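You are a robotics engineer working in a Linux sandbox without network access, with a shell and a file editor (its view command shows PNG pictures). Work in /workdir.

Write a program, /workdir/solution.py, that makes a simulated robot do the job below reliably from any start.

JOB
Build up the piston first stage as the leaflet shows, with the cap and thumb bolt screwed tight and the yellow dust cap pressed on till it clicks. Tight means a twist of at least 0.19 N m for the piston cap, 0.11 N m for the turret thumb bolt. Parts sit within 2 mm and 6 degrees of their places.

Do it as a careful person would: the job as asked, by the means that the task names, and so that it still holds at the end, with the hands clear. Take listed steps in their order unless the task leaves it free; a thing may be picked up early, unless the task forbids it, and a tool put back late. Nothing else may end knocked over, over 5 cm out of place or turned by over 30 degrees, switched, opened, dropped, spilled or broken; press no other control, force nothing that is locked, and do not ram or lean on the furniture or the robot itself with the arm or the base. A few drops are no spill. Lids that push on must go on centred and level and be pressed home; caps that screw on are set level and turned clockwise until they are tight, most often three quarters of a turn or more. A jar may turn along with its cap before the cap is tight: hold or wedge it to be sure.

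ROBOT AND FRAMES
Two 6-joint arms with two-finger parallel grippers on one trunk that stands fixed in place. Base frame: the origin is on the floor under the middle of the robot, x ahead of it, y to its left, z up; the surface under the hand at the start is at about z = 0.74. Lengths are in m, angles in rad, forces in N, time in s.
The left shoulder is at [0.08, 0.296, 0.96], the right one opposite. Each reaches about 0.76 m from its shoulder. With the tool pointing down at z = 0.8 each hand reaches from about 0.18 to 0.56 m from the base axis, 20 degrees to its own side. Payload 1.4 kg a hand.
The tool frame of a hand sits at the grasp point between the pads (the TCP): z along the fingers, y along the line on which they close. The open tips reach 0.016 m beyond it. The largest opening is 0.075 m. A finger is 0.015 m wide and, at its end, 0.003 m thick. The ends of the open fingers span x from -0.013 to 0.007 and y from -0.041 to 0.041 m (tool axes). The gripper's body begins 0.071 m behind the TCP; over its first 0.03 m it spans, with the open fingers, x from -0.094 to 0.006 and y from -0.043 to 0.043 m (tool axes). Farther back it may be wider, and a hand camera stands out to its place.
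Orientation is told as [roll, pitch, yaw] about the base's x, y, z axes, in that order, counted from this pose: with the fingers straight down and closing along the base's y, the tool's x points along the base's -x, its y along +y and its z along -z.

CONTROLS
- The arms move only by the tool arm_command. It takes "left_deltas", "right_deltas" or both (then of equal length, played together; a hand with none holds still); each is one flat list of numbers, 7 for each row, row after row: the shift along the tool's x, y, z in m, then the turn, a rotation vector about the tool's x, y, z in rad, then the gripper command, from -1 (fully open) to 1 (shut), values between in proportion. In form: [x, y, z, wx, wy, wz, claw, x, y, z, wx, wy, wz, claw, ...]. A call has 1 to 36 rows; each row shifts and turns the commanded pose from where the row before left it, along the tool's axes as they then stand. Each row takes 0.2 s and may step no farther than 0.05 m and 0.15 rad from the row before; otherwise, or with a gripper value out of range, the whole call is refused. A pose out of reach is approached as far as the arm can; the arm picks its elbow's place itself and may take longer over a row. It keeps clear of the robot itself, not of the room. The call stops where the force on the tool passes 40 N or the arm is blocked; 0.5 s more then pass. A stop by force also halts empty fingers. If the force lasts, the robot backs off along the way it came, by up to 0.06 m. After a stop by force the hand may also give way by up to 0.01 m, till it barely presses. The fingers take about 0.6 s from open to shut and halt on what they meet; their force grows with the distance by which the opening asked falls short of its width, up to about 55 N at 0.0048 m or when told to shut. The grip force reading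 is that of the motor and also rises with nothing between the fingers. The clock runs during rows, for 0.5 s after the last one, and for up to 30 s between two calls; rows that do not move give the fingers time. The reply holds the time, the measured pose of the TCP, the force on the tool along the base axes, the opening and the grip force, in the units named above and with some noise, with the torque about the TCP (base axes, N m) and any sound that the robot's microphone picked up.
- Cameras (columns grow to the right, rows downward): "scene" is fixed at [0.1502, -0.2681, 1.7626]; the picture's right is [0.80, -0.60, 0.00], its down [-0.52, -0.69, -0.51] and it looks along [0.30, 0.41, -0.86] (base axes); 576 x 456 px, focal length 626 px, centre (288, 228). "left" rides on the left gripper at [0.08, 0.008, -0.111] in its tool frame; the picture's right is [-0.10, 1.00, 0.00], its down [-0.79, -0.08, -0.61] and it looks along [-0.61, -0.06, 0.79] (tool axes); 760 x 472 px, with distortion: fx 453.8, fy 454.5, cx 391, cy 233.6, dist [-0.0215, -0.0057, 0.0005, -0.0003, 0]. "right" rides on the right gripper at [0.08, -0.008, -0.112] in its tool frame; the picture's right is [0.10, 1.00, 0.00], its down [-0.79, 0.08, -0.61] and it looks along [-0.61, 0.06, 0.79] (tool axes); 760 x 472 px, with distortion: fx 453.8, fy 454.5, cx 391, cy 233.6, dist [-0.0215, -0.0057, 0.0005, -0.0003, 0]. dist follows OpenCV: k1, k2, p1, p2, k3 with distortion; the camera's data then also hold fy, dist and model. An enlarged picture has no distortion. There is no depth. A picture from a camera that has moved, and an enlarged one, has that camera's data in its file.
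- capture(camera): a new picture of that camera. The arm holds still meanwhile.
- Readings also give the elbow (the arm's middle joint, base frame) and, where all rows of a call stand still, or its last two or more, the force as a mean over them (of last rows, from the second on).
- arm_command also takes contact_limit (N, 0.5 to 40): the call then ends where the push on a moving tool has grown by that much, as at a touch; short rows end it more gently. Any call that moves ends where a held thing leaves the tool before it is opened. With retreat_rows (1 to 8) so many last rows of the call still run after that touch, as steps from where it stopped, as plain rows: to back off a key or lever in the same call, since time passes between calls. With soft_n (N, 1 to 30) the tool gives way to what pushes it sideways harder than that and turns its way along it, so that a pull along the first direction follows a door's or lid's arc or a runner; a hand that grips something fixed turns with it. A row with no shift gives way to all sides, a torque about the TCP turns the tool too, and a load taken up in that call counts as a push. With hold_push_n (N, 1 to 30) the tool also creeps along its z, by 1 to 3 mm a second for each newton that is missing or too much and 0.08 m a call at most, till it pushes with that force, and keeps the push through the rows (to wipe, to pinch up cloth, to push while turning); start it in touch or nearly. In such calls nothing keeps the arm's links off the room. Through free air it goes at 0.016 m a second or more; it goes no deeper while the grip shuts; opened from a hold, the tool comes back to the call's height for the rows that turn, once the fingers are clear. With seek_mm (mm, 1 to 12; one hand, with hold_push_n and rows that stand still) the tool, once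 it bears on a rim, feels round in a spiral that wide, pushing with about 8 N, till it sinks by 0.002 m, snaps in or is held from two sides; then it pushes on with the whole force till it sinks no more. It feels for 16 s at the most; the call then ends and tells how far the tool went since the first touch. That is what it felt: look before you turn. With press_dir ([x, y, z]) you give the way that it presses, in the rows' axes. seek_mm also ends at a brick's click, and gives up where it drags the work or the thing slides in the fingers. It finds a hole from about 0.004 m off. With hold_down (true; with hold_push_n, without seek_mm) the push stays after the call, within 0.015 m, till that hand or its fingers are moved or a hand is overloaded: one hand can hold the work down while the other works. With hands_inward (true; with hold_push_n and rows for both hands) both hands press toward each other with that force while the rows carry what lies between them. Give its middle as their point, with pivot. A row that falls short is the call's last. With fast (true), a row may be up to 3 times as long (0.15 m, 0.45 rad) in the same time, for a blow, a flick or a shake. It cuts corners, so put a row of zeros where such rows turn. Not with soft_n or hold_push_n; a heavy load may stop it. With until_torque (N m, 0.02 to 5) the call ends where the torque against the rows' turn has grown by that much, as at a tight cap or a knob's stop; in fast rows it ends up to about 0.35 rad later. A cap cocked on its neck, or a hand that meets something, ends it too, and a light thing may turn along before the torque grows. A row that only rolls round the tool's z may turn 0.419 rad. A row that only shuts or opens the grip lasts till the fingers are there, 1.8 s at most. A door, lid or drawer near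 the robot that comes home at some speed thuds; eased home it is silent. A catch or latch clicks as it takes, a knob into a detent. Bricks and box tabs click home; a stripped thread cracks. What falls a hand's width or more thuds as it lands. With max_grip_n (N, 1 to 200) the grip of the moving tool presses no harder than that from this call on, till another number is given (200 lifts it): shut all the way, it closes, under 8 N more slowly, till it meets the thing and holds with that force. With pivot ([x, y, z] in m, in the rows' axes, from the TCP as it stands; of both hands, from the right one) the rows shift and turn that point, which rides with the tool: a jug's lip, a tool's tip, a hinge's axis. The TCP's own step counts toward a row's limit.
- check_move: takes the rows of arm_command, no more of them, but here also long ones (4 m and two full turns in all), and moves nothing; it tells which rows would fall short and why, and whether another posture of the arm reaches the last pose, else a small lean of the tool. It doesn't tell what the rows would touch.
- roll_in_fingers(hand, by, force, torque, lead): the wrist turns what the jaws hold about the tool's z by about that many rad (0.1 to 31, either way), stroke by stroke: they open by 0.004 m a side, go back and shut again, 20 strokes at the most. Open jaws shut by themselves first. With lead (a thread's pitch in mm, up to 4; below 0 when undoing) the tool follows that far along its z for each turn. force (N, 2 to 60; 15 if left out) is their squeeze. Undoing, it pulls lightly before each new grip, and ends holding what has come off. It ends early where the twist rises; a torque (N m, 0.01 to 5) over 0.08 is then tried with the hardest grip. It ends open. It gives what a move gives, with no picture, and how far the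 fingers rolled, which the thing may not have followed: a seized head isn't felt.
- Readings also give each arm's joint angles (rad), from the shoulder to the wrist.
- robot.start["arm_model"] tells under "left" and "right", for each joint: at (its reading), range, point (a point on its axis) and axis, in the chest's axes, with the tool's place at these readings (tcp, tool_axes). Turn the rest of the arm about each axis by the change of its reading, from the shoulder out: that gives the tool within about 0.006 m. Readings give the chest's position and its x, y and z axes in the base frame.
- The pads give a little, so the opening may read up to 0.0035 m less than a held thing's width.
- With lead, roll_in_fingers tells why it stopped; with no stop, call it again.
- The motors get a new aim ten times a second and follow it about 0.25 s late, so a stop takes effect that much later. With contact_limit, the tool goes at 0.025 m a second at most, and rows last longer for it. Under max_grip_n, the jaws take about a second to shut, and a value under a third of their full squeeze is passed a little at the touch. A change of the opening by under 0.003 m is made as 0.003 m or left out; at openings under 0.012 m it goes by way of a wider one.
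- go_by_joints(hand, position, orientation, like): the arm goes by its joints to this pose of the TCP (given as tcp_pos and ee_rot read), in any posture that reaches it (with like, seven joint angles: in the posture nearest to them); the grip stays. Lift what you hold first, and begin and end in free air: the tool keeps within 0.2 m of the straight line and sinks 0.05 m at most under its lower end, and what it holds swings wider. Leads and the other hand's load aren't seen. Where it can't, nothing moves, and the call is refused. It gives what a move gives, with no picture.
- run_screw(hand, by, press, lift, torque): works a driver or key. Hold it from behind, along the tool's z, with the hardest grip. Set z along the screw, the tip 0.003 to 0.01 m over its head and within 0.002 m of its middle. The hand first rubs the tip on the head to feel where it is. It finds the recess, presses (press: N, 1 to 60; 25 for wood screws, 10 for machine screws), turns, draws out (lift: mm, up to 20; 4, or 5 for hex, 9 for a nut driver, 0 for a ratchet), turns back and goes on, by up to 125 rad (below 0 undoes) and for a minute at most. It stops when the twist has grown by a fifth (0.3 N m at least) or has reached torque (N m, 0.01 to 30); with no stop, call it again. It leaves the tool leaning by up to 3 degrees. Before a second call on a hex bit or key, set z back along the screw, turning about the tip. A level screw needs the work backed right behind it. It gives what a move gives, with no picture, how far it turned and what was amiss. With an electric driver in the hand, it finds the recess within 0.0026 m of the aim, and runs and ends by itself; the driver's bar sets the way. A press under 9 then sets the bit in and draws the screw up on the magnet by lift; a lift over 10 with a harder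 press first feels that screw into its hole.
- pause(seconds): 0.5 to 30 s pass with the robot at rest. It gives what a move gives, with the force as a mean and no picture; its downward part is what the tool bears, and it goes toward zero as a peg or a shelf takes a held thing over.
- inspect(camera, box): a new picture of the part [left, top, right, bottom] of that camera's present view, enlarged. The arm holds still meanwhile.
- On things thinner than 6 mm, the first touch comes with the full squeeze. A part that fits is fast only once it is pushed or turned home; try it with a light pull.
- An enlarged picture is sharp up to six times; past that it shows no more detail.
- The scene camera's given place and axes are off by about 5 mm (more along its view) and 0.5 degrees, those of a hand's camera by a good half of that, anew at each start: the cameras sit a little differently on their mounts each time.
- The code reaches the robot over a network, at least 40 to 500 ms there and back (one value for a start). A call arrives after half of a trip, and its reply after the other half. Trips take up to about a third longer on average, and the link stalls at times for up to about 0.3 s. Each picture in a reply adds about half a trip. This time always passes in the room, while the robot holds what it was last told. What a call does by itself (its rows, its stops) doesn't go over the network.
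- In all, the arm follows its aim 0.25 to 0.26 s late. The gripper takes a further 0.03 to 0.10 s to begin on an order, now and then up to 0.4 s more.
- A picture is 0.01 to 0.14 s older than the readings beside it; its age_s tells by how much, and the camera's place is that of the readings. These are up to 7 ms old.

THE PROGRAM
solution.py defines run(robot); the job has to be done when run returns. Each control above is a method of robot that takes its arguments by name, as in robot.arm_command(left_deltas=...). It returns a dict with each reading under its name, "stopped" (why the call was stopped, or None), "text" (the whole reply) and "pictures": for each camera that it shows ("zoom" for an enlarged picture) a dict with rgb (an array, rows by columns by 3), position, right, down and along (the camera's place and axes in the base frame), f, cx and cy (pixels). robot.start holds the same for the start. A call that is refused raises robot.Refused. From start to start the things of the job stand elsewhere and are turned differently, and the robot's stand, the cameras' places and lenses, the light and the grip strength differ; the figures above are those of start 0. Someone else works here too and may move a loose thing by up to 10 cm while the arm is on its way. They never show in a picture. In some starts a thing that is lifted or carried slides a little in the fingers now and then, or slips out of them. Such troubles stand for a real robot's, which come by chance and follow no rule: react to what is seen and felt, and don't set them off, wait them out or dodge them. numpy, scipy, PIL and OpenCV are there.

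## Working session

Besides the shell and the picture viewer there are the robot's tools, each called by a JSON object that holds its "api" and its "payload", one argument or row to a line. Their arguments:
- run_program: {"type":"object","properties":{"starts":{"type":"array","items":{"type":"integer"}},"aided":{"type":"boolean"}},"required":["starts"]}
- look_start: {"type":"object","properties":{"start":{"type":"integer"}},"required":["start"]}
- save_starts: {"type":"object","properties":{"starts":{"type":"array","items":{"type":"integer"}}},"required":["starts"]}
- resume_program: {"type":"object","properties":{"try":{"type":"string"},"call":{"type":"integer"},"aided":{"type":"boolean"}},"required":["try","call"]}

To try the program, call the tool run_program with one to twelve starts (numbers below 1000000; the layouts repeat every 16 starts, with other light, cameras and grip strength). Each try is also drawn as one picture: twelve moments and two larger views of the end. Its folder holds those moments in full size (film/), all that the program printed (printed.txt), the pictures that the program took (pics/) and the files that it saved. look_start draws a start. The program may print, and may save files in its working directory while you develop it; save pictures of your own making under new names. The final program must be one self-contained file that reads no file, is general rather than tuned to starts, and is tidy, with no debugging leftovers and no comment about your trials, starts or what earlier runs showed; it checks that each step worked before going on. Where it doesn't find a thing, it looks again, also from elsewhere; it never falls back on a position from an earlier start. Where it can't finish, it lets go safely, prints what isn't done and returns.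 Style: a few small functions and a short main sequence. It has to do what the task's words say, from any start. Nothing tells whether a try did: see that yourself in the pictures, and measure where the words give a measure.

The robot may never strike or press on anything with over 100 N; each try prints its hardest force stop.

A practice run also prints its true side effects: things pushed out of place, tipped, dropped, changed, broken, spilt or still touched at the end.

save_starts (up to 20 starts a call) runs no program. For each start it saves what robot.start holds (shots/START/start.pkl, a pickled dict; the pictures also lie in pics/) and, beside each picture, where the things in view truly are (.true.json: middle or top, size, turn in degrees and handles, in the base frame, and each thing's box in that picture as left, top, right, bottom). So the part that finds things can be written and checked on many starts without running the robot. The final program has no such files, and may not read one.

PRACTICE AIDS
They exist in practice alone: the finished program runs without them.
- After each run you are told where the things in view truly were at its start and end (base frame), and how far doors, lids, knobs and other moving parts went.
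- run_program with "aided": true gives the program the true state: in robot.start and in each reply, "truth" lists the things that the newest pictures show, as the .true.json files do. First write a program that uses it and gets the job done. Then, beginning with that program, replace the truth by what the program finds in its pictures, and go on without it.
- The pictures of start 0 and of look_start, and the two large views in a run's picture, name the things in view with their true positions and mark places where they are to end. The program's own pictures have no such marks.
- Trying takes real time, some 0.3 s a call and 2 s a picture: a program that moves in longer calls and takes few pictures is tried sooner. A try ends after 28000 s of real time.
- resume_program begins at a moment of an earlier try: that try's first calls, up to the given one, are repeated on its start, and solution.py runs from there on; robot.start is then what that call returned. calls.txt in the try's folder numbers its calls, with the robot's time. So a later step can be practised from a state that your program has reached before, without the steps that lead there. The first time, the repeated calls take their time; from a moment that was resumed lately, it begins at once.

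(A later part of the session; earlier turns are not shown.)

View /workdir/m.png

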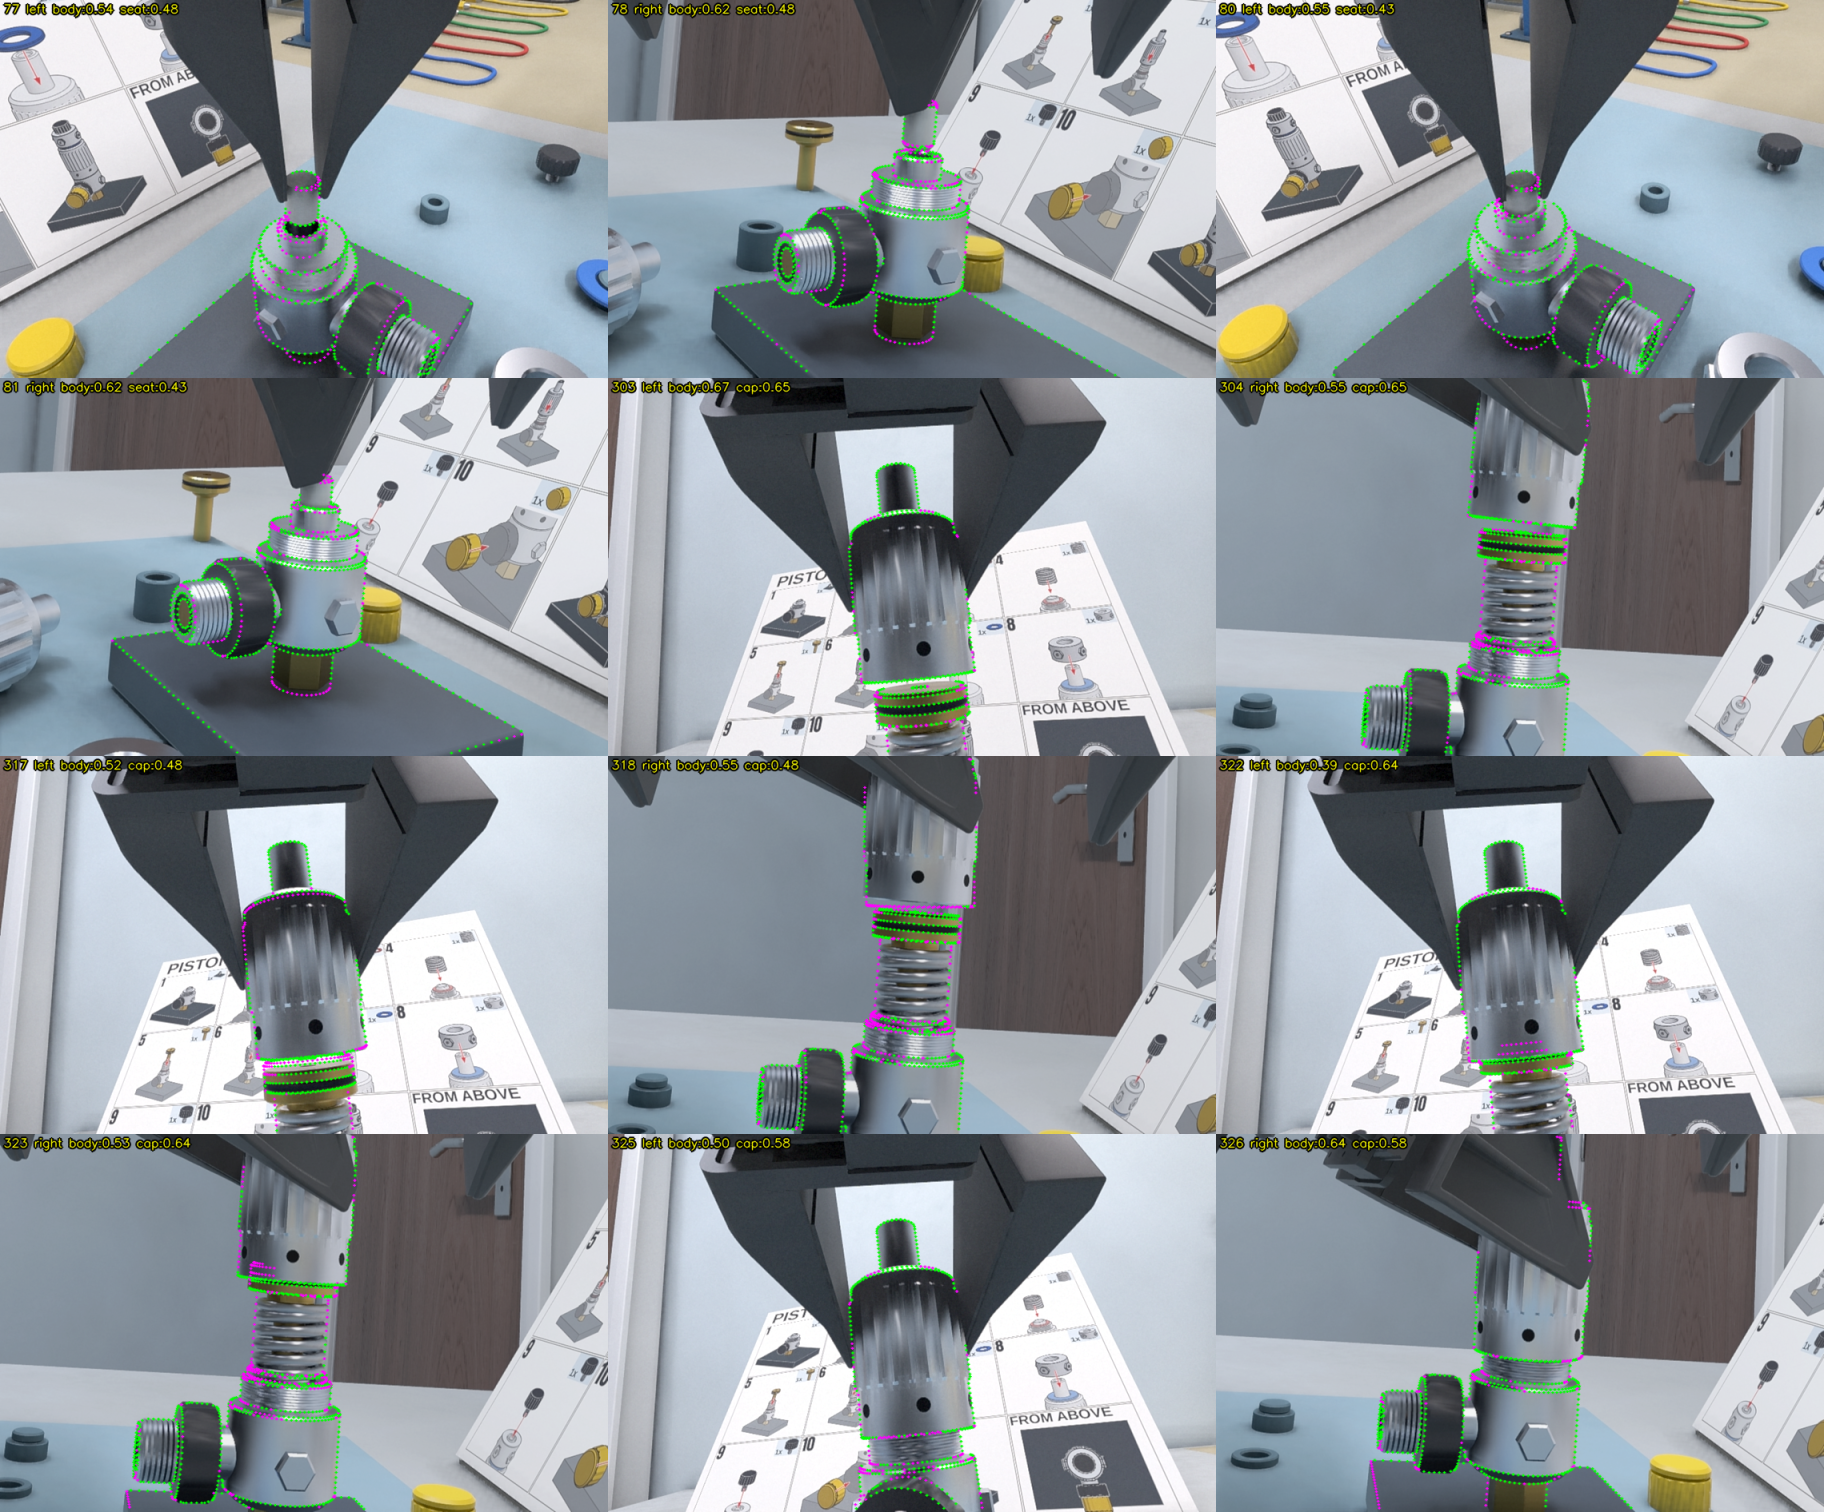

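```bash
cd /workdir; ls runs/016_start26/pics | head -80 | tr '\n' ' '; cat dev/e5.py; python3 - <<'E'
import cv2,glob,numpy as np
ims=[]
for s in (16,17,18,19,20,21,22,24,25,26,28,30):
    f=sorted(glob.glob(f'runs/016_start{s}/pics/*_scene.png'))[-1];ims.append(cv2.imread(f))
cv2.imwrite('m.png',np.vstack([np.hstack(ims[i:i+3]) for i in (0,3,6,9)]))
E
```

```text
000_left.json 000_left.png 000_right.json 000_right.png 000_scene.json 000_scene.png 003_scene.json 003_scene.png 004_zoom.json 004_zoom.png 005_zoom.json 005_zoom.png 006_zoom.json 006_zoom.png 007_zoom.json 007_zoom.png 008_zoom.json 008_zoom.png 009_zoom.json 009_zoom.png 010_zoom.json 010_zoom.png 011_zoom.json 011_zoom.png 012_zoom.json 012_zoom.png 013_zoom.json 013_zoom.png 014_zoom.json 014_zoom.png 015_zoom.json 015_zoom.png 017_zoom.json 017_zoom.png START = int(os.getcwd().split('start')[-1])
def sounds(r): return [l for l in r['text'].split('\n') if not l.startswith(('left', 'right', 'chest', 'time_s', 'truth'))]
def report(arm, tag):
    r = SPY.last; note(tag, 'F', np.array(r[arm.name + '_wrist_force']), 'T', np.array(r[arm.name + '_wrist_torque']), 'gap', arm.gap * 1000, 'ff', r[arm.name + '_finger_force'], 'lag', np.round((arm.aim - arm.q) * 1000).astype(int), r['stopped'], sounds(r))
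def longest_stroke(cell, part, pose):
    options = []
    for arm in cell.arms:
        poses, costs = holds(cell, arm, part, pose, 0.04 * Z)
        for count in range(3, 12):
            spins = (np.arange(24)[:, None] - np.arange(count)) % 24
            total = costs[spins].mean(1) + 6 / count
            first, grasp = np.unravel_index(total.argmin(), total.shape)
            options.append((total.min(), arm, poses[first, grasp], (count - 1) * 15 * DEG, grasp))
    return min(options, key=lambda option: option[0])
def seen(cell, arm, part, thing):
    view = cell.look(arm, apply(thing.pose, part.middle) - 0.01 * part.axis[:3, 2], 0.15)
    s0 = register(view, cell.stack, [thing], 0.008, 0.015)
    move([thing], search([view], [thing], cell.stack, [0.008 * part.axis[:3, 2], 0.002 * view.pose[:3, 0]])[0])
    m, sc = fit([view], [thing], cell.stack, [*(np.abs(part.axis[:3, :3]) @ [0.0003, 0.0003, 0.004]), .01, .01, .01], 5); move([thing], m)
    note('seen', *_off(part, thing.pose), 'sc', s0, sc, 'hand err', (view.pose @ inv(arm.mount) - arm.pose())[:3, 3] * 1000); tell(part.name); tell('body')
    return view
def try_screw(cell, part, pose, force, torques):
    thing = Thing(part.solid, part.at(pose[2, 3]))
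    for a in cell.arms: park(cell, a)
    cost, arm, start, angle, grasp = longest_stroke(cell, part, part.at(part.home))
    note('stroke', arm.name, 'cost', cost, 'angle', angle / DEG, 'lean', -180 + 7.5 * (grasp % 48), 'grip', grasp // 48)
    arm.grip(part.gap); travel(cell, arm, shift(0.04 * Z) @ start)
    view = seen(cell, arm, part, thing); arm.learn(view.pose, pose[:3, 3])
    arm.slide(shift((thing.pose[2, 3] - part.home) * Z) @ start); still = 0; torques = list(torques)
    for k in range(22):
        here = shift((thing.pose[2, 3] - part.home) * Z) @ start
        path = arm.joints(np.array([shift(-min(a, .3) * .007 * Z) @ turn(-a * Z) @ here for a in np.arange(0, angle + .01, 7 * DEG)]))
        arm.follow([path[0]]); arm.grip(0, force); report(arm, 'gripped'); yaw0 = arm.pose(); stop = False
        try: arm.follow(path[1:], **({'until_torque': torques[0]} if torques[0] else {}))
        except Stopped: stop = True
        report(arm, 'turned %.0f (T %s)' % (rotvec(arm.pose() @ inv(yaw0))[2] / DEG, torques[0])); done = int(np.clip(-rotvec(arm.pose() @ inv(yaw0))[2] / DEG / 7, 1, len(path)))
        arm.grip(part.gap); report(arm, 'opened')
        if stop:
            q = arm.q; arm.jump(arm.q); note('jump moved', np.round((arm.q - q) * 1000))
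        arm.follow(arm.joints(np.array([turn(-a * Z) @ here for a in np.arange(done)[::-1] * 7 * DEG])))
        z = thing.pose[2, 3]; y = [t['yaw'] for n, t in SPY.truth.items() if NAMES.get(n) == part.name][0]
        seen(cell, arm, part, thing)
        y2 = [t['yaw'] for n, t in SPY.truth.items() if NAMES.get(n) == part.name][0]
        if stop or (k and abs((y2 - y + 180) % 360 - 180) < 25):
            checkpoint(cell, '%s_%d' % (part.name, k)); torques.pop(0)
            if not torques: break
    arm.slide(shift(0.04 * Z) @ arm.pose())
    return thing.pose
def try_push(cell, part, arm, pose):
    thing = Thing(part.solid, pose); goal, aim = arm.pose(), arm.aim; lead = arm.load_up(X, apply(arm.load.pose, part.middle)); note('lead', lead * 1000)
    arm.grip(0, 30)
    for F in (4, 8, 12, 16, 20, 25, 30, 35):
        try: arm.play(np.linspace(arm.aim, aim + F * lead, 4)[1:])
        except Stopped: report(arm, 'stopped'); break
        report(arm, 'push %d went %s turn %s' % (F, (arm.pose() - goal)[:3, 3] * 1000, rotvec(arm.pose() @ inv(goal)) / DEG)); r = SPY.last
        seen(cell, cell.other(arm), part, thing)
        if any('click' in s for s in sounds(r)): break
    arm.play(np.linspace(arm.aim, arm.q, 6)[1:]); report(arm, 'eased'); return thing.pose
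def tiles(robot):
    for name, side in (('left', 1), ('right', -1)):
        a = Arm(robot, name, side); a.jump(parking(a))
    robot.capture(camera='scene'); lens = robot.start['pictures']['scene']; cam = inv(camera_pose(lens)); B = true_B()
    P = apply(cam, B + np.mgrid[-.23:.141:.01, -.33:.411:.01, 0:1].reshape(3, -1).T); uv = [lens['cx'], lens['cy']] + lens['f'] * P[:, :2] / P[:, 2:]
    for i, j in sorted(set(map(tuple, (uv // [96, 76]).astype(int)))):
        if 0 <= i < 6 and 0 <= j < 6: robot.inspect(camera='scene', box=[int(96 * i), int(76 * j), int(96 * i + 96), int(76 * j + 76)])
    robot.inspect(camera='scene', box=[144, 114, 432, 342])
def experiment(robot):
    tiles(robot)
    todo = {1: ['dust'], 6: ['dust', 'cap'], 3: ['spring'], 2: ['piston'], 14: ['dust'], 4: ['cap', 'washer', 'turret', 'bolt'], 5: ['cap', 'washer', 'turret', 'bolt'], 0: ['cap', 'washer', 'turret', 'bolt'], 8: ['cap', 'washer', 'turret', 'bolt']}.get(START % 16, [])
    if not todo: return
    cell = set_up(robot)
    note('origin err', (inv(cell.arms[0].base)[:3, 3] - true_B()) * 1000)
    cell.look(cell.scene, (0, 0, 0), 1)
    for p in PARTS: cell.loose[p] = Thing(p.solid, true_pose(p.name))
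    checkpoint(cell, 'setup')
    for name in todo:
        part = PART[name]
        for _ in range(6):
            tell(part.name)
            if part not in cell.loose:
                for a in cell.arms: park(cell, a)
                cell.look(cell.scene, (0, 0, 0), 1); cell.loose[part] = Thing(part.solid, true_pose(name))
            tr = plan(cell, part)
            try: pick(cell, part, tr)
            except Trouble as e: note('trouble', e); tr.arm.grip(OPEN); tr.arm.load = None; continue
            if tr.target is None: break
            set_down(cell, part, tr); park(cell, tr.arm); cell.look(cell.scene, (0, 0, 0), 1); note('believed', apply(cell.loose[part].pose, part.middle) * 1000, cell.loose[part].pose[:3, 2])
        checkpoint(cell, 'held_' + part.name)
        pose = insert(cell, part, tr)
        tell(part.name); checkpoint(cell, 'in_' + part.name)
        if name == 'dust': pose = try_push(cell, part, tr.arm, pose)
        let_go(tr.arm, part)
        thing = Thing(part.solid, pose); seen(cell, cell.other(tr.arm), part, thing); seen(cell, tr.arm, part, thing); pose = thing.pose
        checkpoint(cell, 'free_' + part.name)
        if name in ('cap', 'bolt'):
            force, torques = {5: (30, [.08, .12, .2, .3, .3]), 4: (9, [0, 0, 0]), 6: (55, [.3, .5, .8, 1.2, 2, 0])}.get(START % 16, (20, [.2, .25, .25]))
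            if name == 'bolt': torques = [.6 * t for t in torques]
            if name == 'bolt' and START % 16 == 8: force, torques = 55, [.15, .3, .5, .8, 0]
            pose = try_screw(cell, part, pose, force, torques)
        cell.stack.append(Thing(part.solid, part.at((inv(part.axis) @ pose)[2, 3] if name in ('cap', 'washer', 'turret', 'bolt') else part.home)))
        if name == 'cap':
            for p in PARTS[5:8]:
                d = pose[2, 3] - part.home; p.entry += d; p.free += d; p.home += d
        for a in cell.arms: park(cell, a); a.jump(parking(a))
        checkpoint(cell, part.name)
```

View /workdir/m.png

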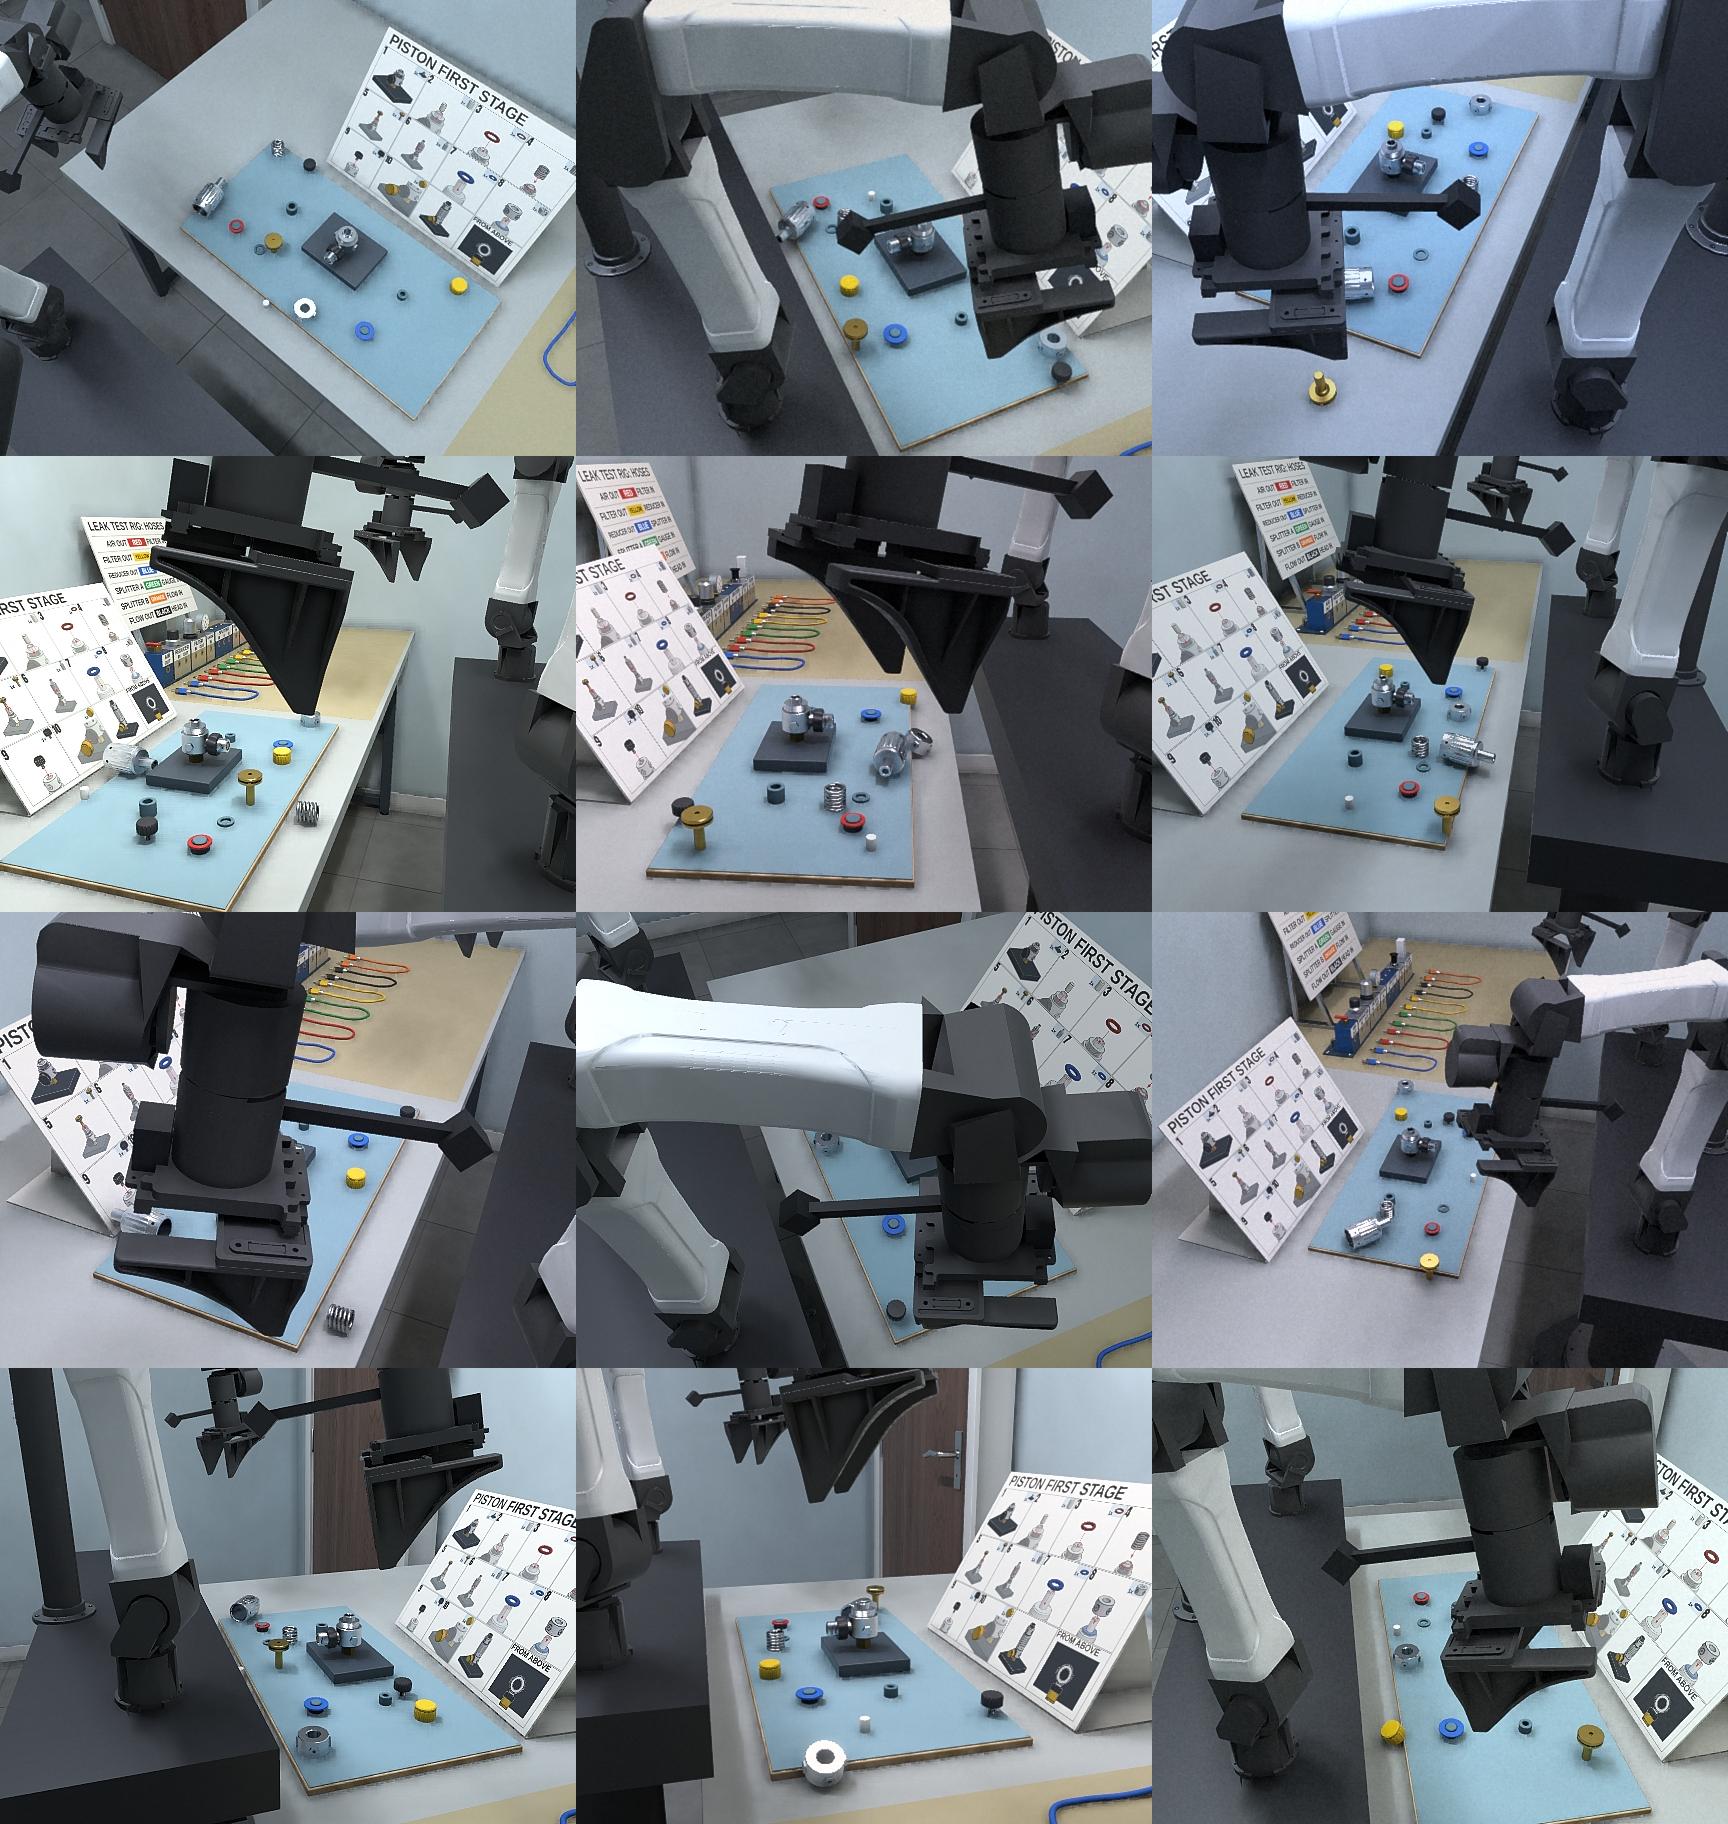

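```bash
cd /workdir; ls runs/017_start39 | grep -v ck_; tail -3 runs/017_start39/calls.txt; grep "STROKE\|gripped" runs/017_start39/log.txt | sed -n '26,70p' | cut -c1-200; ls shots | tr '\n' ' '
```

```text
calls.txt
film
film.png
log.pkl
log.txt
pics
printed.txt
solution.py
766 1251.4 s arm_command
767 1253.4 s arm_command
768 1255.0 s arm_command
[583 924s] STROKE bolt ff 11.50 42/42 tw 0.49 Tz 0.04 Fz 1.7 | 42/42 tw 0.59 Tz 0.05 Fz 0.6 | 35/35 tw 1.77 Tz 0.05 Fz 0.6 |
[588 932s] gripped 12 F [-3.3 -0.9  0.6] T [ 0.   -0.08 -0.01] gap 25.20 ff 12.40 lag [ -2  10  -5  -3 -16  -2] []
[591 937s] STROKE bolt ff 12.20 42/42 tw 0.50 Tz 0.06 Fz 0.9 | 43/43 tw 0.45 Tz 0.08 Fz 0.2 | 35/34 tw 1.18 Tz 0.09 Fz 0.0 |
[596 946s] gripped 12 F [1.4 0.5 0.1] T [ 0.02  0.07 -0.02] gap 25.00 ff 12.20 lag [ -3 -12   5  -5  -1  -1] []
[599 951s] STROKE bolt ff 11.80 43/43 tw 0.49 Tz 0.06 Fz 2.3 | 42/43 tw 0.53 Tz 0.09 Fz 0.5 | 35/34 tw 1.32 Tz 0.06 Fz 0.4 |
[604 960s] gripped 12 F [-0.3 -0.5  1.2] T [-0.01  0.01  0.02] gap 24.80 ff 11.60 lag [-1  8  9  9  3 -6] []
[607 965s] STROKE bolt ff 12.10 43/43 tw 0.56 Tz 0.05 Fz 0.3 | 42/42 tw 0.69 Tz 0.05 Fz -2.2 | 35/35 tw 1.08 Tz 0.05 Fz -2.2 |
[612 974s] gripped 12 F [ 1.5  1.2 -0.1] T [ 0.    0.01 -0.01] gap 25.00 ff 13.10 lag [  0 -20  12 -16 -13  -6] []
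[615 979s] STROKE bolt ff 12.10 42/42 tw 0.60 Tz 0.08 Fz 1.6 | 42/42 tw 0.50 Tz 0.06 Fz -0.1 | 35/35 tw 1.60 Tz 0.00 Fz 0.5 |
[620 987s] gripped 12 F [-1.9 -0.7 -1.3] T [-0.02 -0.02  0.  ] gap 25.00 ff 12.70 lag [  1  10  -1   0   3 -10] []
[623 993s] STROKE bolt ff 12.00 42/42 tw 0.56 Tz 0.07 Fz 0.2 | 42/42 tw 0.54 Tz 0.07 Fz -0.4 | 35/35 tw 0.87 Tz 0.06 Fz -0.6 |
[628 1001s] gripped 12 F [3.7 0.8 0.5] T [-0.06  0.05  0.04] gap 25.00 ff 13.90 lag [  0 -16   4  -7 -14  -6] []
[631 1006s] STROKE bolt ff 13.60 42/42 tw 0.47 Tz 0.07 Fz -0.3 | 43/42 tw 0.47 Tz 0.07 Fz 0.7 | 35/35 tw 0.61 Tz 0.03 Fz 0.5 |
[636 1015s] gripped 12 F [-1.4  0.2  1. ] T [-0.02 -0.04  0.01] gap 24.80 ff 13.00 lag [  1   8  -4  -2  -3 -10] []
[639 1020s] STROKE bolt ff 12.20 42/42 tw 0.50 Tz 0.09 Fz 0.7 | 42/42 tw 0.80 Tz 0.02 Fz 0.2 | 35/35 tw 1.62 Tz 0.02 Fz 0.9 |
[644 1029s] gripped 12 F [-0.1  0.4  0.1] T [-0.03 -0.01 -0.05] gap 25.00 ff 12.70 lag [  0 -19  16   1   3  -3] []
[647 1034s] STROKE bolt ff 12.40 43/43 tw 0.47 Tz 0.09 Fz 1.7 | 42/42 tw 0.51 Tz 0.03 Fz 0.4 | 35/35 tw 0.58 Tz 0.04 Fz 0.0 |
[652 1043s] gripped 12 F [ 1.3  0.9 -0.2] T [0.01 0.01 0.  ] gap 24.80 ff 12.50 lag [ -3 -15   4  -5   0  -1] []
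[655 1048s] STROKE bolt ff 12.20 42/42 tw 0.45 Tz 0.08 Fz 0.6 | 43/43 tw 0.49 Tz 0.04 Fz 0.3 | 35/35 tw 0.74 Tz 0.04 Fz 0.4 |
[660 1056s] gripped 12 F [2.4 0.8 0.9] T [ 0.    0.06 -0.01] gap 24.80 ff 12.70 lag [ -1 -16   8  -9   2 -14] []
[663 1062s] STROKE bolt ff 12.50 42/42 tw 0.38 Tz 0.05 Fz 1.1 | 42/42 tw 0.42 Tz 0.06 Fz 0.0 | 35/35 tw 0.65 Tz 0.06 Fz -0.3 |
[668 1070s] gripped 12 F [0.7 1.6 0.2] T [ 0.   -0.02 -0.02] gap 25.20 ff 12.80 lag [ -1 -13   5  11   9  -7] []
[671 1076s] STROKE bolt ff 12.40 43/43 tw 0.28 Tz 0.05 Fz 0.9 | 42/41 tw 0.44 Tz 0.07 Fz 0.0 | 35/35 tw 1.05 Tz 0.01 Fz -0.3 |
[676 1084s] gripped 12 F [ 1.3  1.8 -0.1] T [ 0.02  0.03 -0.02] gap 24.80 ff 12.40 lag [ -4 -16   3  -3   2  -4] []
[679 1090s] STROKE bolt ff 11.90 43/43 tw 0.55 Tz 0.04 Fz 1.8 | 43/43 tw 0.43 Tz 0.08 Fz 0.2 | 35/35 tw 1.32 Tz 0.06 Fz 0.1 |
[684 1098s] gripped 12 F [-0.6  0.7  0.9] T [ 0.01 -0.03  0.01] gap 24.80 ff 12.70 lag [  0 -18   9 -12   2 -12] []
[687 1104s] STROKE bolt ff 12.40 42/42 tw 0.38 Tz 0.09 Fz 0.9 | 42/42 tw 0.53 Tz 0.08 Fz -1.1 | 35/35 tw 0.96 Tz -0.01 Fz 1.2 |
[692 1112s] gripped 12 F [-0.9 -0.1  0. ] T [0.02 0.04 0.  ] gap 25.00 ff 12.30 lag [-1  8 -6 -4 -1 -6] []
[695 1117s] STROKE bolt ff 12.30 43/43 tw 0.52 Tz 0.06 Fz -1.3 | 42/41 tw 0.45 Tz 0.06 Fz 0.7 | 35/35 tw 1.31 Tz 0.03 Fz -0.6 |
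[700 1126s] gripped 12 F [0.9 1.  0.2] T [-0.01  0.    0.03] gap 24.80 ff 12.40 lag [ -2 -25  24 -24  -1 -10] []
[703 1131s] STROKE bolt ff 12.20 42/43 tw 0.46 Tz 0.08 Fz 2.9 | 42/42 tw 0.40 Tz 0.07 Fz 0.3 | 35/35 tw 0.59 Tz 0.07 Fz 0.0 |
[708 1140s] gripped 12 F [2.4 1.  0. ] T [-0.02  0.08 -0.03] gap 24.80 ff 12.80 lag [ -1 -16   9 -13   5  -1] []
[711 1145s] STROKE bolt ff 12.60 42/42 tw 0.61 Tz 0.06 Fz 1.8 | 43/42 tw 0.40 Tz 0.09 Fz -0.1 | 35/35 tw 1.26 Tz 0.07 Fz 0.5 |
[716 1154s] gripped 12 F [ 1.2  0.4 -0.1] T [-0.04  0.03 -0.03] gap 25.00 ff 12.90 lag [ -2 -18   8 -12   8  -3] []
[719 1160s] STROKE bolt ff 12.60 43/43 tw 0.46 Tz 0.06 Fz 0.0 | 42/42 tw 0.34 Tz 0.05 Fz 0.9 | 35/32 tw 0.80 Tz 0.18 Fz 0.0 |
[724 1168s] gripped 12 F [-0.6  0.5  2. ] T [-0.01  0.   -0.02] gap 37.10 ff 13.50 lag [ -2   6  11 -11   7 -12] []
[727 1173s] STROKE bolt ff 10.60 43/0 tw 0.38 Tz 0.08 Fz -2.0 | 42/0 tw 0.52 Tz 0.05 Fz -2.3 | 35/0 tw 0.89 Tz 0.02 Fz -1.7 |
[732 1181s] gripped 16 F [ 1.6  1.  -0.4] T [ 0.02  0.03 -0.01] gap 25.20 ff 13.60 lag [ -4 -18  13 -14   7   0] []
[735 1186s] STROKE bolt ff 12.80 42/14 tw 0.78 Tz 0.21 Fz 2.5 | 42/0 tw 0.51 Tz 0.27 Fz 0.3 | 35/0 tw 0.97 Tz 0.24 Fz 0.2 |
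0 1 10 11 12 13 14 15 2 3 4 5 6 7 8 9 
```

```bash
cd /workdir; grep "STROKE\|gripped" runs/017_start45/log.txt | tail -14 | cut -c1-260; grep "STROKE\|gripped" runs/017_start43/log.txt | tail -24 | cut -c1-260
```

```text
[332 520s] gripped 10 F [-0.4  0.1  1. ] T [0.04 0.02 0.04] gap 41.30 ff 11.90 lag [  4  16 -14  16 -11   3] []
[335 527s] STROKE cap ff 9.20 55/56 tw 0.34 Tz 0.10 Fz -1.5 | 55/55 tw 0.29 Tz 0.11 Fz 0.2 | 55/18 tw 0.72 Tz 0.14 Fz -0.2 |
[340 537s] gripped 10 F [0.  0.5 1.7] T [-0.07  0.02 -0.12] gap 41.90 ff 12.40 lag [  0  19 -14  16 -10   6] []
[342 543s] STROKE cap ff 0.10 54/7 tw 0.30 Tz 0.04 Fz 0.2 |
[347 554s] gripped 14 F [0.7 0.1 0.3] T [-0.03 -0.03  0.04] gap 41.90 ff 16.70 lag [ -7  10  -5  -8 -12  -2] []
[349 558s] STROKE cap ff 0.10 53/1 tw 0.56 Tz 0.09 Fz -1.8 |
[354 570s] gripped 20 F [-0.6  0.9  0.6] T [-0.03  0.01 -0.01] gap 42.20 ff 17.20 lag [  0  16 -12  -6 -11  -2] []
[356 574s] STROKE cap ff 0.10 53/1 tw 0.53 Tz 0.00 Fz 0.6 |
[361 586s] gripped 28 F [ 1.8 -1.2  2.7] T [ 0.09  0.03 -0.01] gap 42.20 ff 23.80 lag [  1  12   0 -20  -8  -9] []
[363 590s] STROKE cap ff 45.10 54/0 tw 0.54 Tz -0.04 Fz 0.6 |
[368 602s] gripped 40 F [-0.8  2.   0.6] T [-0.14 -0.12  0.01] gap 42.20 ff 34.60 lag [ -4  12 -10  -9 -10  -3] []
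[369 605s] STROKE cap ff 45.30
[375 618s] gripped 200 F [ 0.4 -0.6  1.3] T [-0.03 -0.1   0.01] gap 42.20 ff 58.30 lag [  2  13   0 -20   7   0] []
[377 622s] STROKE cap ff 43.60 51/28 tw 1.32 Tz 0.69 Fz -3.7 |
[479 755s] STROKE cap ff 10.20 42/42 tw 0.47 Tz 0.06 Fz -2.5 | 42/42 tw 1.04 Tz 0.05 Fz -1.5 | 36/36 tw 1.27 Tz 0.00 Fz -0.8 |
[484 764s] gripped 12 F [-2.8  0.5  0.8] T [ 0.    0.02 -0.02] gap 41.10 ff 16.40 lag [-5 14 -1 -6 -6  7] []
[487 769s] STROKE cap ff 15.80 42/42 tw 0.75 Tz 0.06 Fz -0.6 | 42/42 tw 0.99 Tz 0.09 Fz -0.5 | 36/36 tw 1.85 Tz 0.09 Fz -0.9 |
[492 778s] gripped 12 F [-0.7 -0.1  1.7] T [ 0.04 -0.22 -0.05] gap 41.20 ff 11.00 lag [-2  9  5 -2  3 -5] []
[495 784s] STROKE cap ff 11.20 43/42 tw 0.65 Tz 0.04 Fz 0.3 | 42/42 tw 0.64 Tz 0.06 Fz -1.1 | 35/36 tw 3.46 Tz 0.07 Fz -0.1 |
[500 792s] gripped 12 F [-2.  -0.2  0.4] T [-0.11  0.   -0.05] gap 41.10 ff 10.20 lag [-5  9  5  9 15  4] []
[503 798s] STROKE cap ff 11.00 43/42 tw 0.74 Tz 0.11 Fz -0.3 | 42/42 tw 0.67 Tz 0.02 Fz -0.7 | 36/36 tw 1.96 Tz 0.06 Fz -2.1 |
[508 806s] gripped 12 F [-1.3  0.4  0.8] T [-0.06 -0.22 -0.06] gap 41.20 ff 10.00 lag [-3  8  1 12 14 -7] []
[511 812s] STROKE cap ff 9.90 42/42 tw 0.85 Tz 0.08 Fz -1.3 | 42/42 tw 1.00 Tz 0.12 Fz -2.0 | 36/35 tw 2.88 Tz 0.08 Fz -1.8 |
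[516 821s] gripped 12 F [-3.5 -0.6 -1. ] T [ 0.01 -0.15 -0.08] gap 41.10 ff 15.20 lag [-4 17 -9 -6  3  8] []
[519 827s] STROKE cap ff 8.00 42/25 tw 0.74 Tz 0.22 Fz 0.1 | 43/0 tw 0.91 Tz 0.24 Fz 0.9 | 36/0 tw 2.41 Tz 0.18 Fz -0.4 |
[524 836s] gripped 16 F [-1.  -0.5  1.7] T [-0.07 -0.2  -0.05] gap 41.90 ff 16.90 lag [-4 11  6  6 12  3] []
[527 843s] STROKE cap ff 16.40 42/0 tw 0.68 Tz 0.21 Fz -0.7 | 42/0 tw 0.82 Tz 0.28 Fz -0.9 | 35/0 tw 2.24 Tz 0.18 Fz -0.1 |
[763 1190s] STROKE bolt ff 16.10 19/19 tw 0.85 Tz 0.07 Fz 2.0 | 20/21 tw 0.58 Tz 0.08 Fz 0.1 | 20/20 tw 0.05 Tz 0.05 Fz -0.9 |
[773 1208s] gripped 12 F [-2.3 -1.5  0.5] T [-0.03  0.    0.03] gap 24.80 ff 14.60 lag [  1  10  -3 -34  -9  16] []
[776 1213s] STROKE bolt ff 14.40 42/42 tw 1.24 Tz 0.09 Fz 2.5 | 42/42 tw 1.20 Tz 0.10 Fz 0.0 | 36/36 tw -5.50 Tz 0.03 Fz -0.2 |
[781 1222s] gripped 12 F [ 0.5 -1.3  3.3] T [-0.11 -0.06  0.01] gap 25.10 ff 13.30 lag [ -5  14  -6 -18 -13  29] []
[784 1227s] STROKE bolt ff 13.80 42/42 tw 0.83 Tz 0.02 Fz 1.0 | 42/42 tw 0.70 Tz 0.07 Fz 0.2 | 36/36 tw 0.80 Tz 0.08 Fz -0.3 |
[789 1236s] gripped 12 F [ 2.4 -0.1  2.1] T [-0.03  0.02 -0.02] gap 37.70 ff 8.40 lag [-4 11 -8  5 -3 15] []
[792 1241s] STROKE bolt ff 9.10 42/0 tw 0.94 Tz 0.04 Fz -1.1 | 42/0 tw 0.79 Tz 0.08 Fz -1.2 | 35/0 tw -0.56 Tz 0.02 Fz -0.8 |
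[797 1250s] gripped 16 F [ 0.6 -0.3  2.8] T [-0.07 -0.01  0.04] gap 25.00 ff 13.00 lag [ -7  12 -14 -12  -9  26] []
[800 1256s] STROKE bolt ff 13.20 42/43 tw 0.78 Tz 0.04 Fz -1.4 | 42/41 tw 1.03 Tz 0.08 Fz 0.1 | 36/37 tw -3.05 Tz 0.04 Fz 0.2 |
[805 1264s] gripped 16 F [-4.6  0.5  0.3] T [-0.01 -0.06  0.01] gap 37.10 ff 14.10 lag [-7  7  0  0 -3 16] []
[806 1266s] STROKE bolt ff 13.90
```

```bash
cd /workdir; for s in 16 21 22 24; do echo == $s; grep "turned\|jump moved\|trouble\|Error" runs/016_start$s/log.txt | cut -c1-230 | head -16; done
```

```text
== 16
[129 184s] turned -119 (T 0.2) F [ 1.2 -1.9 -0.3] T [0.03 0.   0.07] gap 0.00 ff 0.20 lag [  5  15  -8   8 -13 -12] None []
[135 200s] turned -119 (T 0.2) F [-6.3  1.4 -1.5] T [-0.01 -0.02  0.05] gap 0.00 ff 5.50 lag [  3  17 -15   8 -11  -6] None []
[141 216s] turned -118 (T 0.25) F [ 0.  -0.1  0.9] T [0.02 0.01 0.01] gap 0.00 ff 0.10 lag [  5  22 -27  23 -12  -9] None []
[147 231s] turned -119 (T 0.25) F [ 1.3 -0.8  0. ] T [-0.02  0.05  0.04] gap 0.30 ff 0.00 lag [  5  13  -7   2 -12 -11] None []
== 21
[48 61s] trouble the cap lies at another angle
[136 220s] turned -3 (T 0.08) F [-2.6  1.5 -2.2] T [-0.05 -0.01 -0.03] gap 40.90 ff 30.40 lag [0 0 0 0 0 0] stopped in row 3 (left hand): the torque grew by the amount asked; the commanded pose is now the measured one ['stopped in
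[138 223s] jump moved [ 0. -1.  2. -2.  1.  1.]
[143 228s] turned -3 (T 0.12) F [-2.3  1.  -0.3] T [-0.05 -0.01 -0.04] gap 40.90 ff 30.40 lag [0 0 0 0 0 0] stopped in row 3 (left hand): the torque grew by the amount asked; the commanded pose is now the measured one ['stopped in
[145 230s] jump moved [ 0.  1. -2.  2.  1.  2.]
[150 241s] turned -146 (T 0.2) F [-1.4  0.1  1.2] T [0.07 0.05 0.08] gap 40.90 ff 30.30 lag [ -1  10 -13 -36   8 -19] None []
[156 256s] turned -147 (T 0.3) F [-1.2 -2.2  0.7] T [0.01 0.06 0.08] gap 40.90 ff 30.10 lag [  9  13  -8 -23  40 -31] None []
[162 270s] turned -146 (T 0.3) F [-6.1  2.9  1. ] T [-0.12  0.05  0.08] gap 40.90 ff 29.90 lag [ -4  13  -5 -52   6 -25] None []
== 22
== 24
[54 58s] trouble the cap lies at another angle
[95 140s] turned -144 (T 0.2) F [-2.  -0.7 16.2] T [0.04 0.14 0.03] gap 0.00 ff 21.30 lag [   0   60   39 -140  -29  -35] None []
[101 157s] turned -148 (T 0.2) F [3.8 2.1 1.4] T [-0.01 -0.05  0.01] gap 0.00 ff 7.70 lag [  3 -11  17  40  11  -2] None []
[107 169s] turned -33 (T 0.25) F [-0.6  0.6  1.4] T [-0.03  0.01  0.05] gap 25.20 ff 1.00 lag [0 0 0 0 0 0] stopped in row 6 (right hand): the held thing left the tool; the commanded pose is now the measured one ['stopped in row 6
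[109 171s] jump moved [ 1. -0. -0.  0. -0. -1.]
[114 182s] turned -148 (T 0.25) F [-1.1  1.8  0.6] T [ 0.03 -0.07 -0.01] gap 0.00 ff 11.50 lag [-10 -11   8  39 -21   2] None []
```

```bash
cd /workdir; grep "settle\|watch\|creep" runs/017_start39/log.txt | sed -n '1,62p' | cut -c1-130
```

```text
[32 51s]   settle 2 [-0.68 -0.92 -2.56] sag [  1   3 -10   4   0   1]
[34 52s]   creep [ -0.  -0. -12.] went [ -0.49  -0.35 -11.48]
[40 64s] watch xyz [  3.87  -6.1  101.63] tilt [-0.8   0.15] load [ 3.91  0.02 27.31] sc [0.57 0.65 0.57] lr
[48 80s]   settle 8 [ 0.67  0.05 -1.26] sag [ 1  2 -9  4  1  3]
[50 80s] watch xyz [ 1.37  2.   87.67] tilt [0.91 1.32] load [ 3.9  -0.08 27.2 ] sc [0.54 0.63 0.58] lr
[51 82s]   settle 1 [-0.16  0.23 -0.16] sag [  1   5 -15   9   0   2]
[53 82s] watch xyz [-0.03  0.43 89.11] tilt [-0.84 -2.13] load [ 4.21  0.13 27.2 ] sc [0.55 0.62 0.56] lr
[58 92s]   settle 5 [-0.3  -0.24  1.45] sag [ 1  0 -7  4 -1  1]
[60 92s] watch xyz [ 0.06 -0.74 90.76] tilt [ 0.49 -0.07] load [ 4.02  0.09 27.36] sc [0.55 0.63 0.62] lr
[67 106s]   settle 7 [-0.85  0.86 -0.71] sag [  1   2 -12   7   2   2]
[69 106s] watch xyz [-0.55  0.69 88.35] tilt [-0.66  2.3 ] load [ 3.72 -0.07 27.35] sc [0.56 0.63 0.59] lr
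[76 119s]   settle 7 [0.14 0.25 2.1 ] sag [ 1  0 -5  3  0  1]
[78 119s] watch xyz [-0.39  0.38 89.83] tilt [-2.15 -3.39] load [ 4.53  0.1  28.35] sc [0.54 0.62 0.48] lr
[79 121s]   creep [-0.   -0.   -8.83] went [-0.49  0.2  -9.25]
[81 121s] watch xyz [-0.36 -0.2  80.53] tilt [-3.36 -1.96] load [ 3.93 -0.21 28.83] sc [0.55 0.62 0.43] lr
[82 123s]   creep [-0.   -0.   -1.53] went [ 0.08  0.02 -1.61]
[84 123s] watch xyz [-0.53 -0.33 78.88] tilt [-1.96 -1.03] load [ 3.96 -0.42 28.75] sc [0.56 0.63 0.45] lr
[93 139s]   settle 1 [-1.3   0.52 -0.5 ] sag [ 1 -1 -4 -2  1  2]
[95 141s]   settle 1 [0.59 0.64 0.6 ] sag [ 0 -1 -1 -6 -1  2]
[96 142s]   creep [ -0.   -0.  -14.6] went [ -1.61  -0.92 -15.67]
[102 153s] watch xyz [  0.28  -2.56 106.36] tilt [-0.47  0.09] load [ 3.31 -0.01 10.36] sc [0.55 0.63 0.57] lr
[109 167s]   settle 7 [0.57 0.06 2.2 ] sag [ 4  6 -8  2  0  0]
[111 167s] watch xyz [ 1.65  0.74 91.69] tilt [0.14 0.49] load [ 3.04 -0.09 10.84] sc [0.53 0.62 0.59] lr
[118 180s]   settle 7 [-0.43  0.55 -3.01] sag [ 2 -1 -5  2  1  0]
[120 180s] watch xyz [-0.76  0.43 85.58] tilt [-0.65  0.72] load [ 3.12 -0.06 10.59] sc [0.54 0.62 0.55] lr
[127 194s]   settle 7 [ 0.97 -0.69  1.11] sag [ 0 -1 -1 -2  3  1]
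[129 194s] watch xyz [ 1.3  -0.84 90.4 ] tilt [0.18 0.  ] load [ 3.03 -0.06 10.76] sc [0.52 0.62 0.58] lr
[136 208s]   settle 7 [-0.76 -0.52  1.33] sag [  2   4 -11   4   1   2]
[138 208s] watch xyz [-0.77 -0.09 90.22] tilt [-0.73  0.95] load [ 2.92 -0.09 10.87] sc [0.52 0.62 0.58] lr
[139 210s]   settle 1 [-0.23 -0.01 -0.41] sag [ 1 -1 -2 -4  5  2]
[141 210s] watch xyz [-0.9  -0.5  88.79] tilt [ 0.33 -0.25] load [ 3.04 -0.07 10.69] sc [0.53 0.62 0.58] lr
[144 214s]   creep [-0.   -0.   -7.79] went [ 2.58 -2.65 -5.07]
[146 214s] watch xyz [ 4.38 -5.71 80.88] tilt [ 3.28 -5.48] load [ 0.78 -0.26 14.75] sc [0.52 0.62 0.33] lr
[147 216s]   creep [-0.   -0.   -0.38] went [-0.1  -0.1  -0.11]
[149 216s] watch xyz [ 5.55 -7.81 79.09] tilt [ 1.44 -5.21] load [-0.71 -0.95 17.28] sc [0.52 0.63 0.32] lr
[158 231s]   settle 1 [-0.4   0.8   0.96] sag [ 1  3 -6 -4  3  2]
[161 235s]   settle 2 [ 0.29 -0.28 -0.4 ] sag [ 0 -5 -2  0  2  4]
[163 237s]   creep [ -0.   -0.  -13.6] went [ -1.08  -0.57 -12.87]
[169 248s] watch xyz [  3.94  -6.8  108.47] tilt [-0.55  2.37] load [ 7.75 -0.22 25.85] sc [0.4  0.56 0.51] lr
[172 254s]   settle 3 [ 0.18  0.31 -0.04] sag [ 2 -1 -9  0  2  4]
[174 254s] watch xyz [ 0.23  0.59 89.47] tilt [-0.   0.3] load [ 7.6  -0.35 26.21] sc [0.43 0.55 0.46] lr
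[180 266s]   settle 6 [0.56 0.23 1.65] sag [-1 -5  2 -7  1  4]
[182 266s] watch xyz [ 0.99  1.47 90.08] tilt [ 1.11 -1.66] load [ 8.6  -0.22 26.27] sc [0.43 0.55 0.44] lr
[185 272s]   settle 3 [ 0.41  0.13 -0.82] sag [-1 -3 -3 -6  1  3]
[187 272s] watch xyz [ 1.02  0.06 89.3 ] tilt [-1.95 -1.16] load [ 7.69  0.14 25.6 ] sc [0.43 0.55 0.45] lr
[194 286s]   settle 7 [ 0.9  -0.15  0.68] sag [ 2 -5  1 -9  1  3]
[196 286s] watch xyz [ 0.57 -0.01 88.13] tilt [-0.12  0.44] load [ 8.43  0.12 26.62] sc [0.42 0.56 0.47] lr
[198 291s]   settle 2 [-0.35  0.3   0.34] sag [ 0 -2 -3 -9  3  4]
[200 291s] watch xyz [ 0.37 -0.14 89.31] tilt [-0.8  0.3] load [ 8.05  0.08 27.11] sc [0.43 0.56 0.51] lr
[201 293s]   creep [-0.   -0.   -8.31] went [-0.57  0.09 -7.33]
[203 293s] watch xyz [-0.56  0.04 82.35] tilt [0.21 0.19] load [ 8.07 -0.04 26.95] sc [0.46 0.55 0.45] lr
[204 295s]   creep [-0.   -0.   -2.35] went [ 0.17 -0.07 -3.32]
[206 295s] watch xyz [-0.84 -0.13 77.57] tilt [1.46 0.07] load [ 8.82 -0.26 28.28] sc [0.49 0.6  0.42] lr
[216 313s]   settle 2 [ 0.55 -0.1   0.13] sag [ 0 -1  1 -7  1  6]
[219 317s]   settle 2 [ 0.28  0.43 -0.21] sag [ 0  5 -7 -3 -1  5]
[220 319s]   creep [ -0.    -0.   -13.79] went [ -0.21  -0.82 -13.59]
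[226 330s] watch xyz [ -0.59  -0.07 102.91] tilt [-0.12 -1.18] load [22.29  0.88 44.13] sc [0.41 0.56 0.67] lr
[233 344s]   settle 7 [-1.18  0.27 -0.37] sag [ 2 -9 -5 -8  1  3]
[235 344s] watch xyz [-0.06  1.13 89.94] tilt [-0.53 -0.03] load [22.2   0.86 44.15] sc [0.42 0.56 0.7 ] lr
[243 359s]   settle 8 [-0.58  0.56 -4.06] sag [  0 -10 -11  -4   2   4]
[245 359s] watch xyz [-0.75  1.01 85.03] tilt [ 0.32 -0.01] load [22.36  0.73 43.83] sc [0.45 0.55 0.71] lr
[249 368s]   settle 4 [ 0.11 -0.12  0.32] sag [ 3 -6 -9 -5 -3  4]
```

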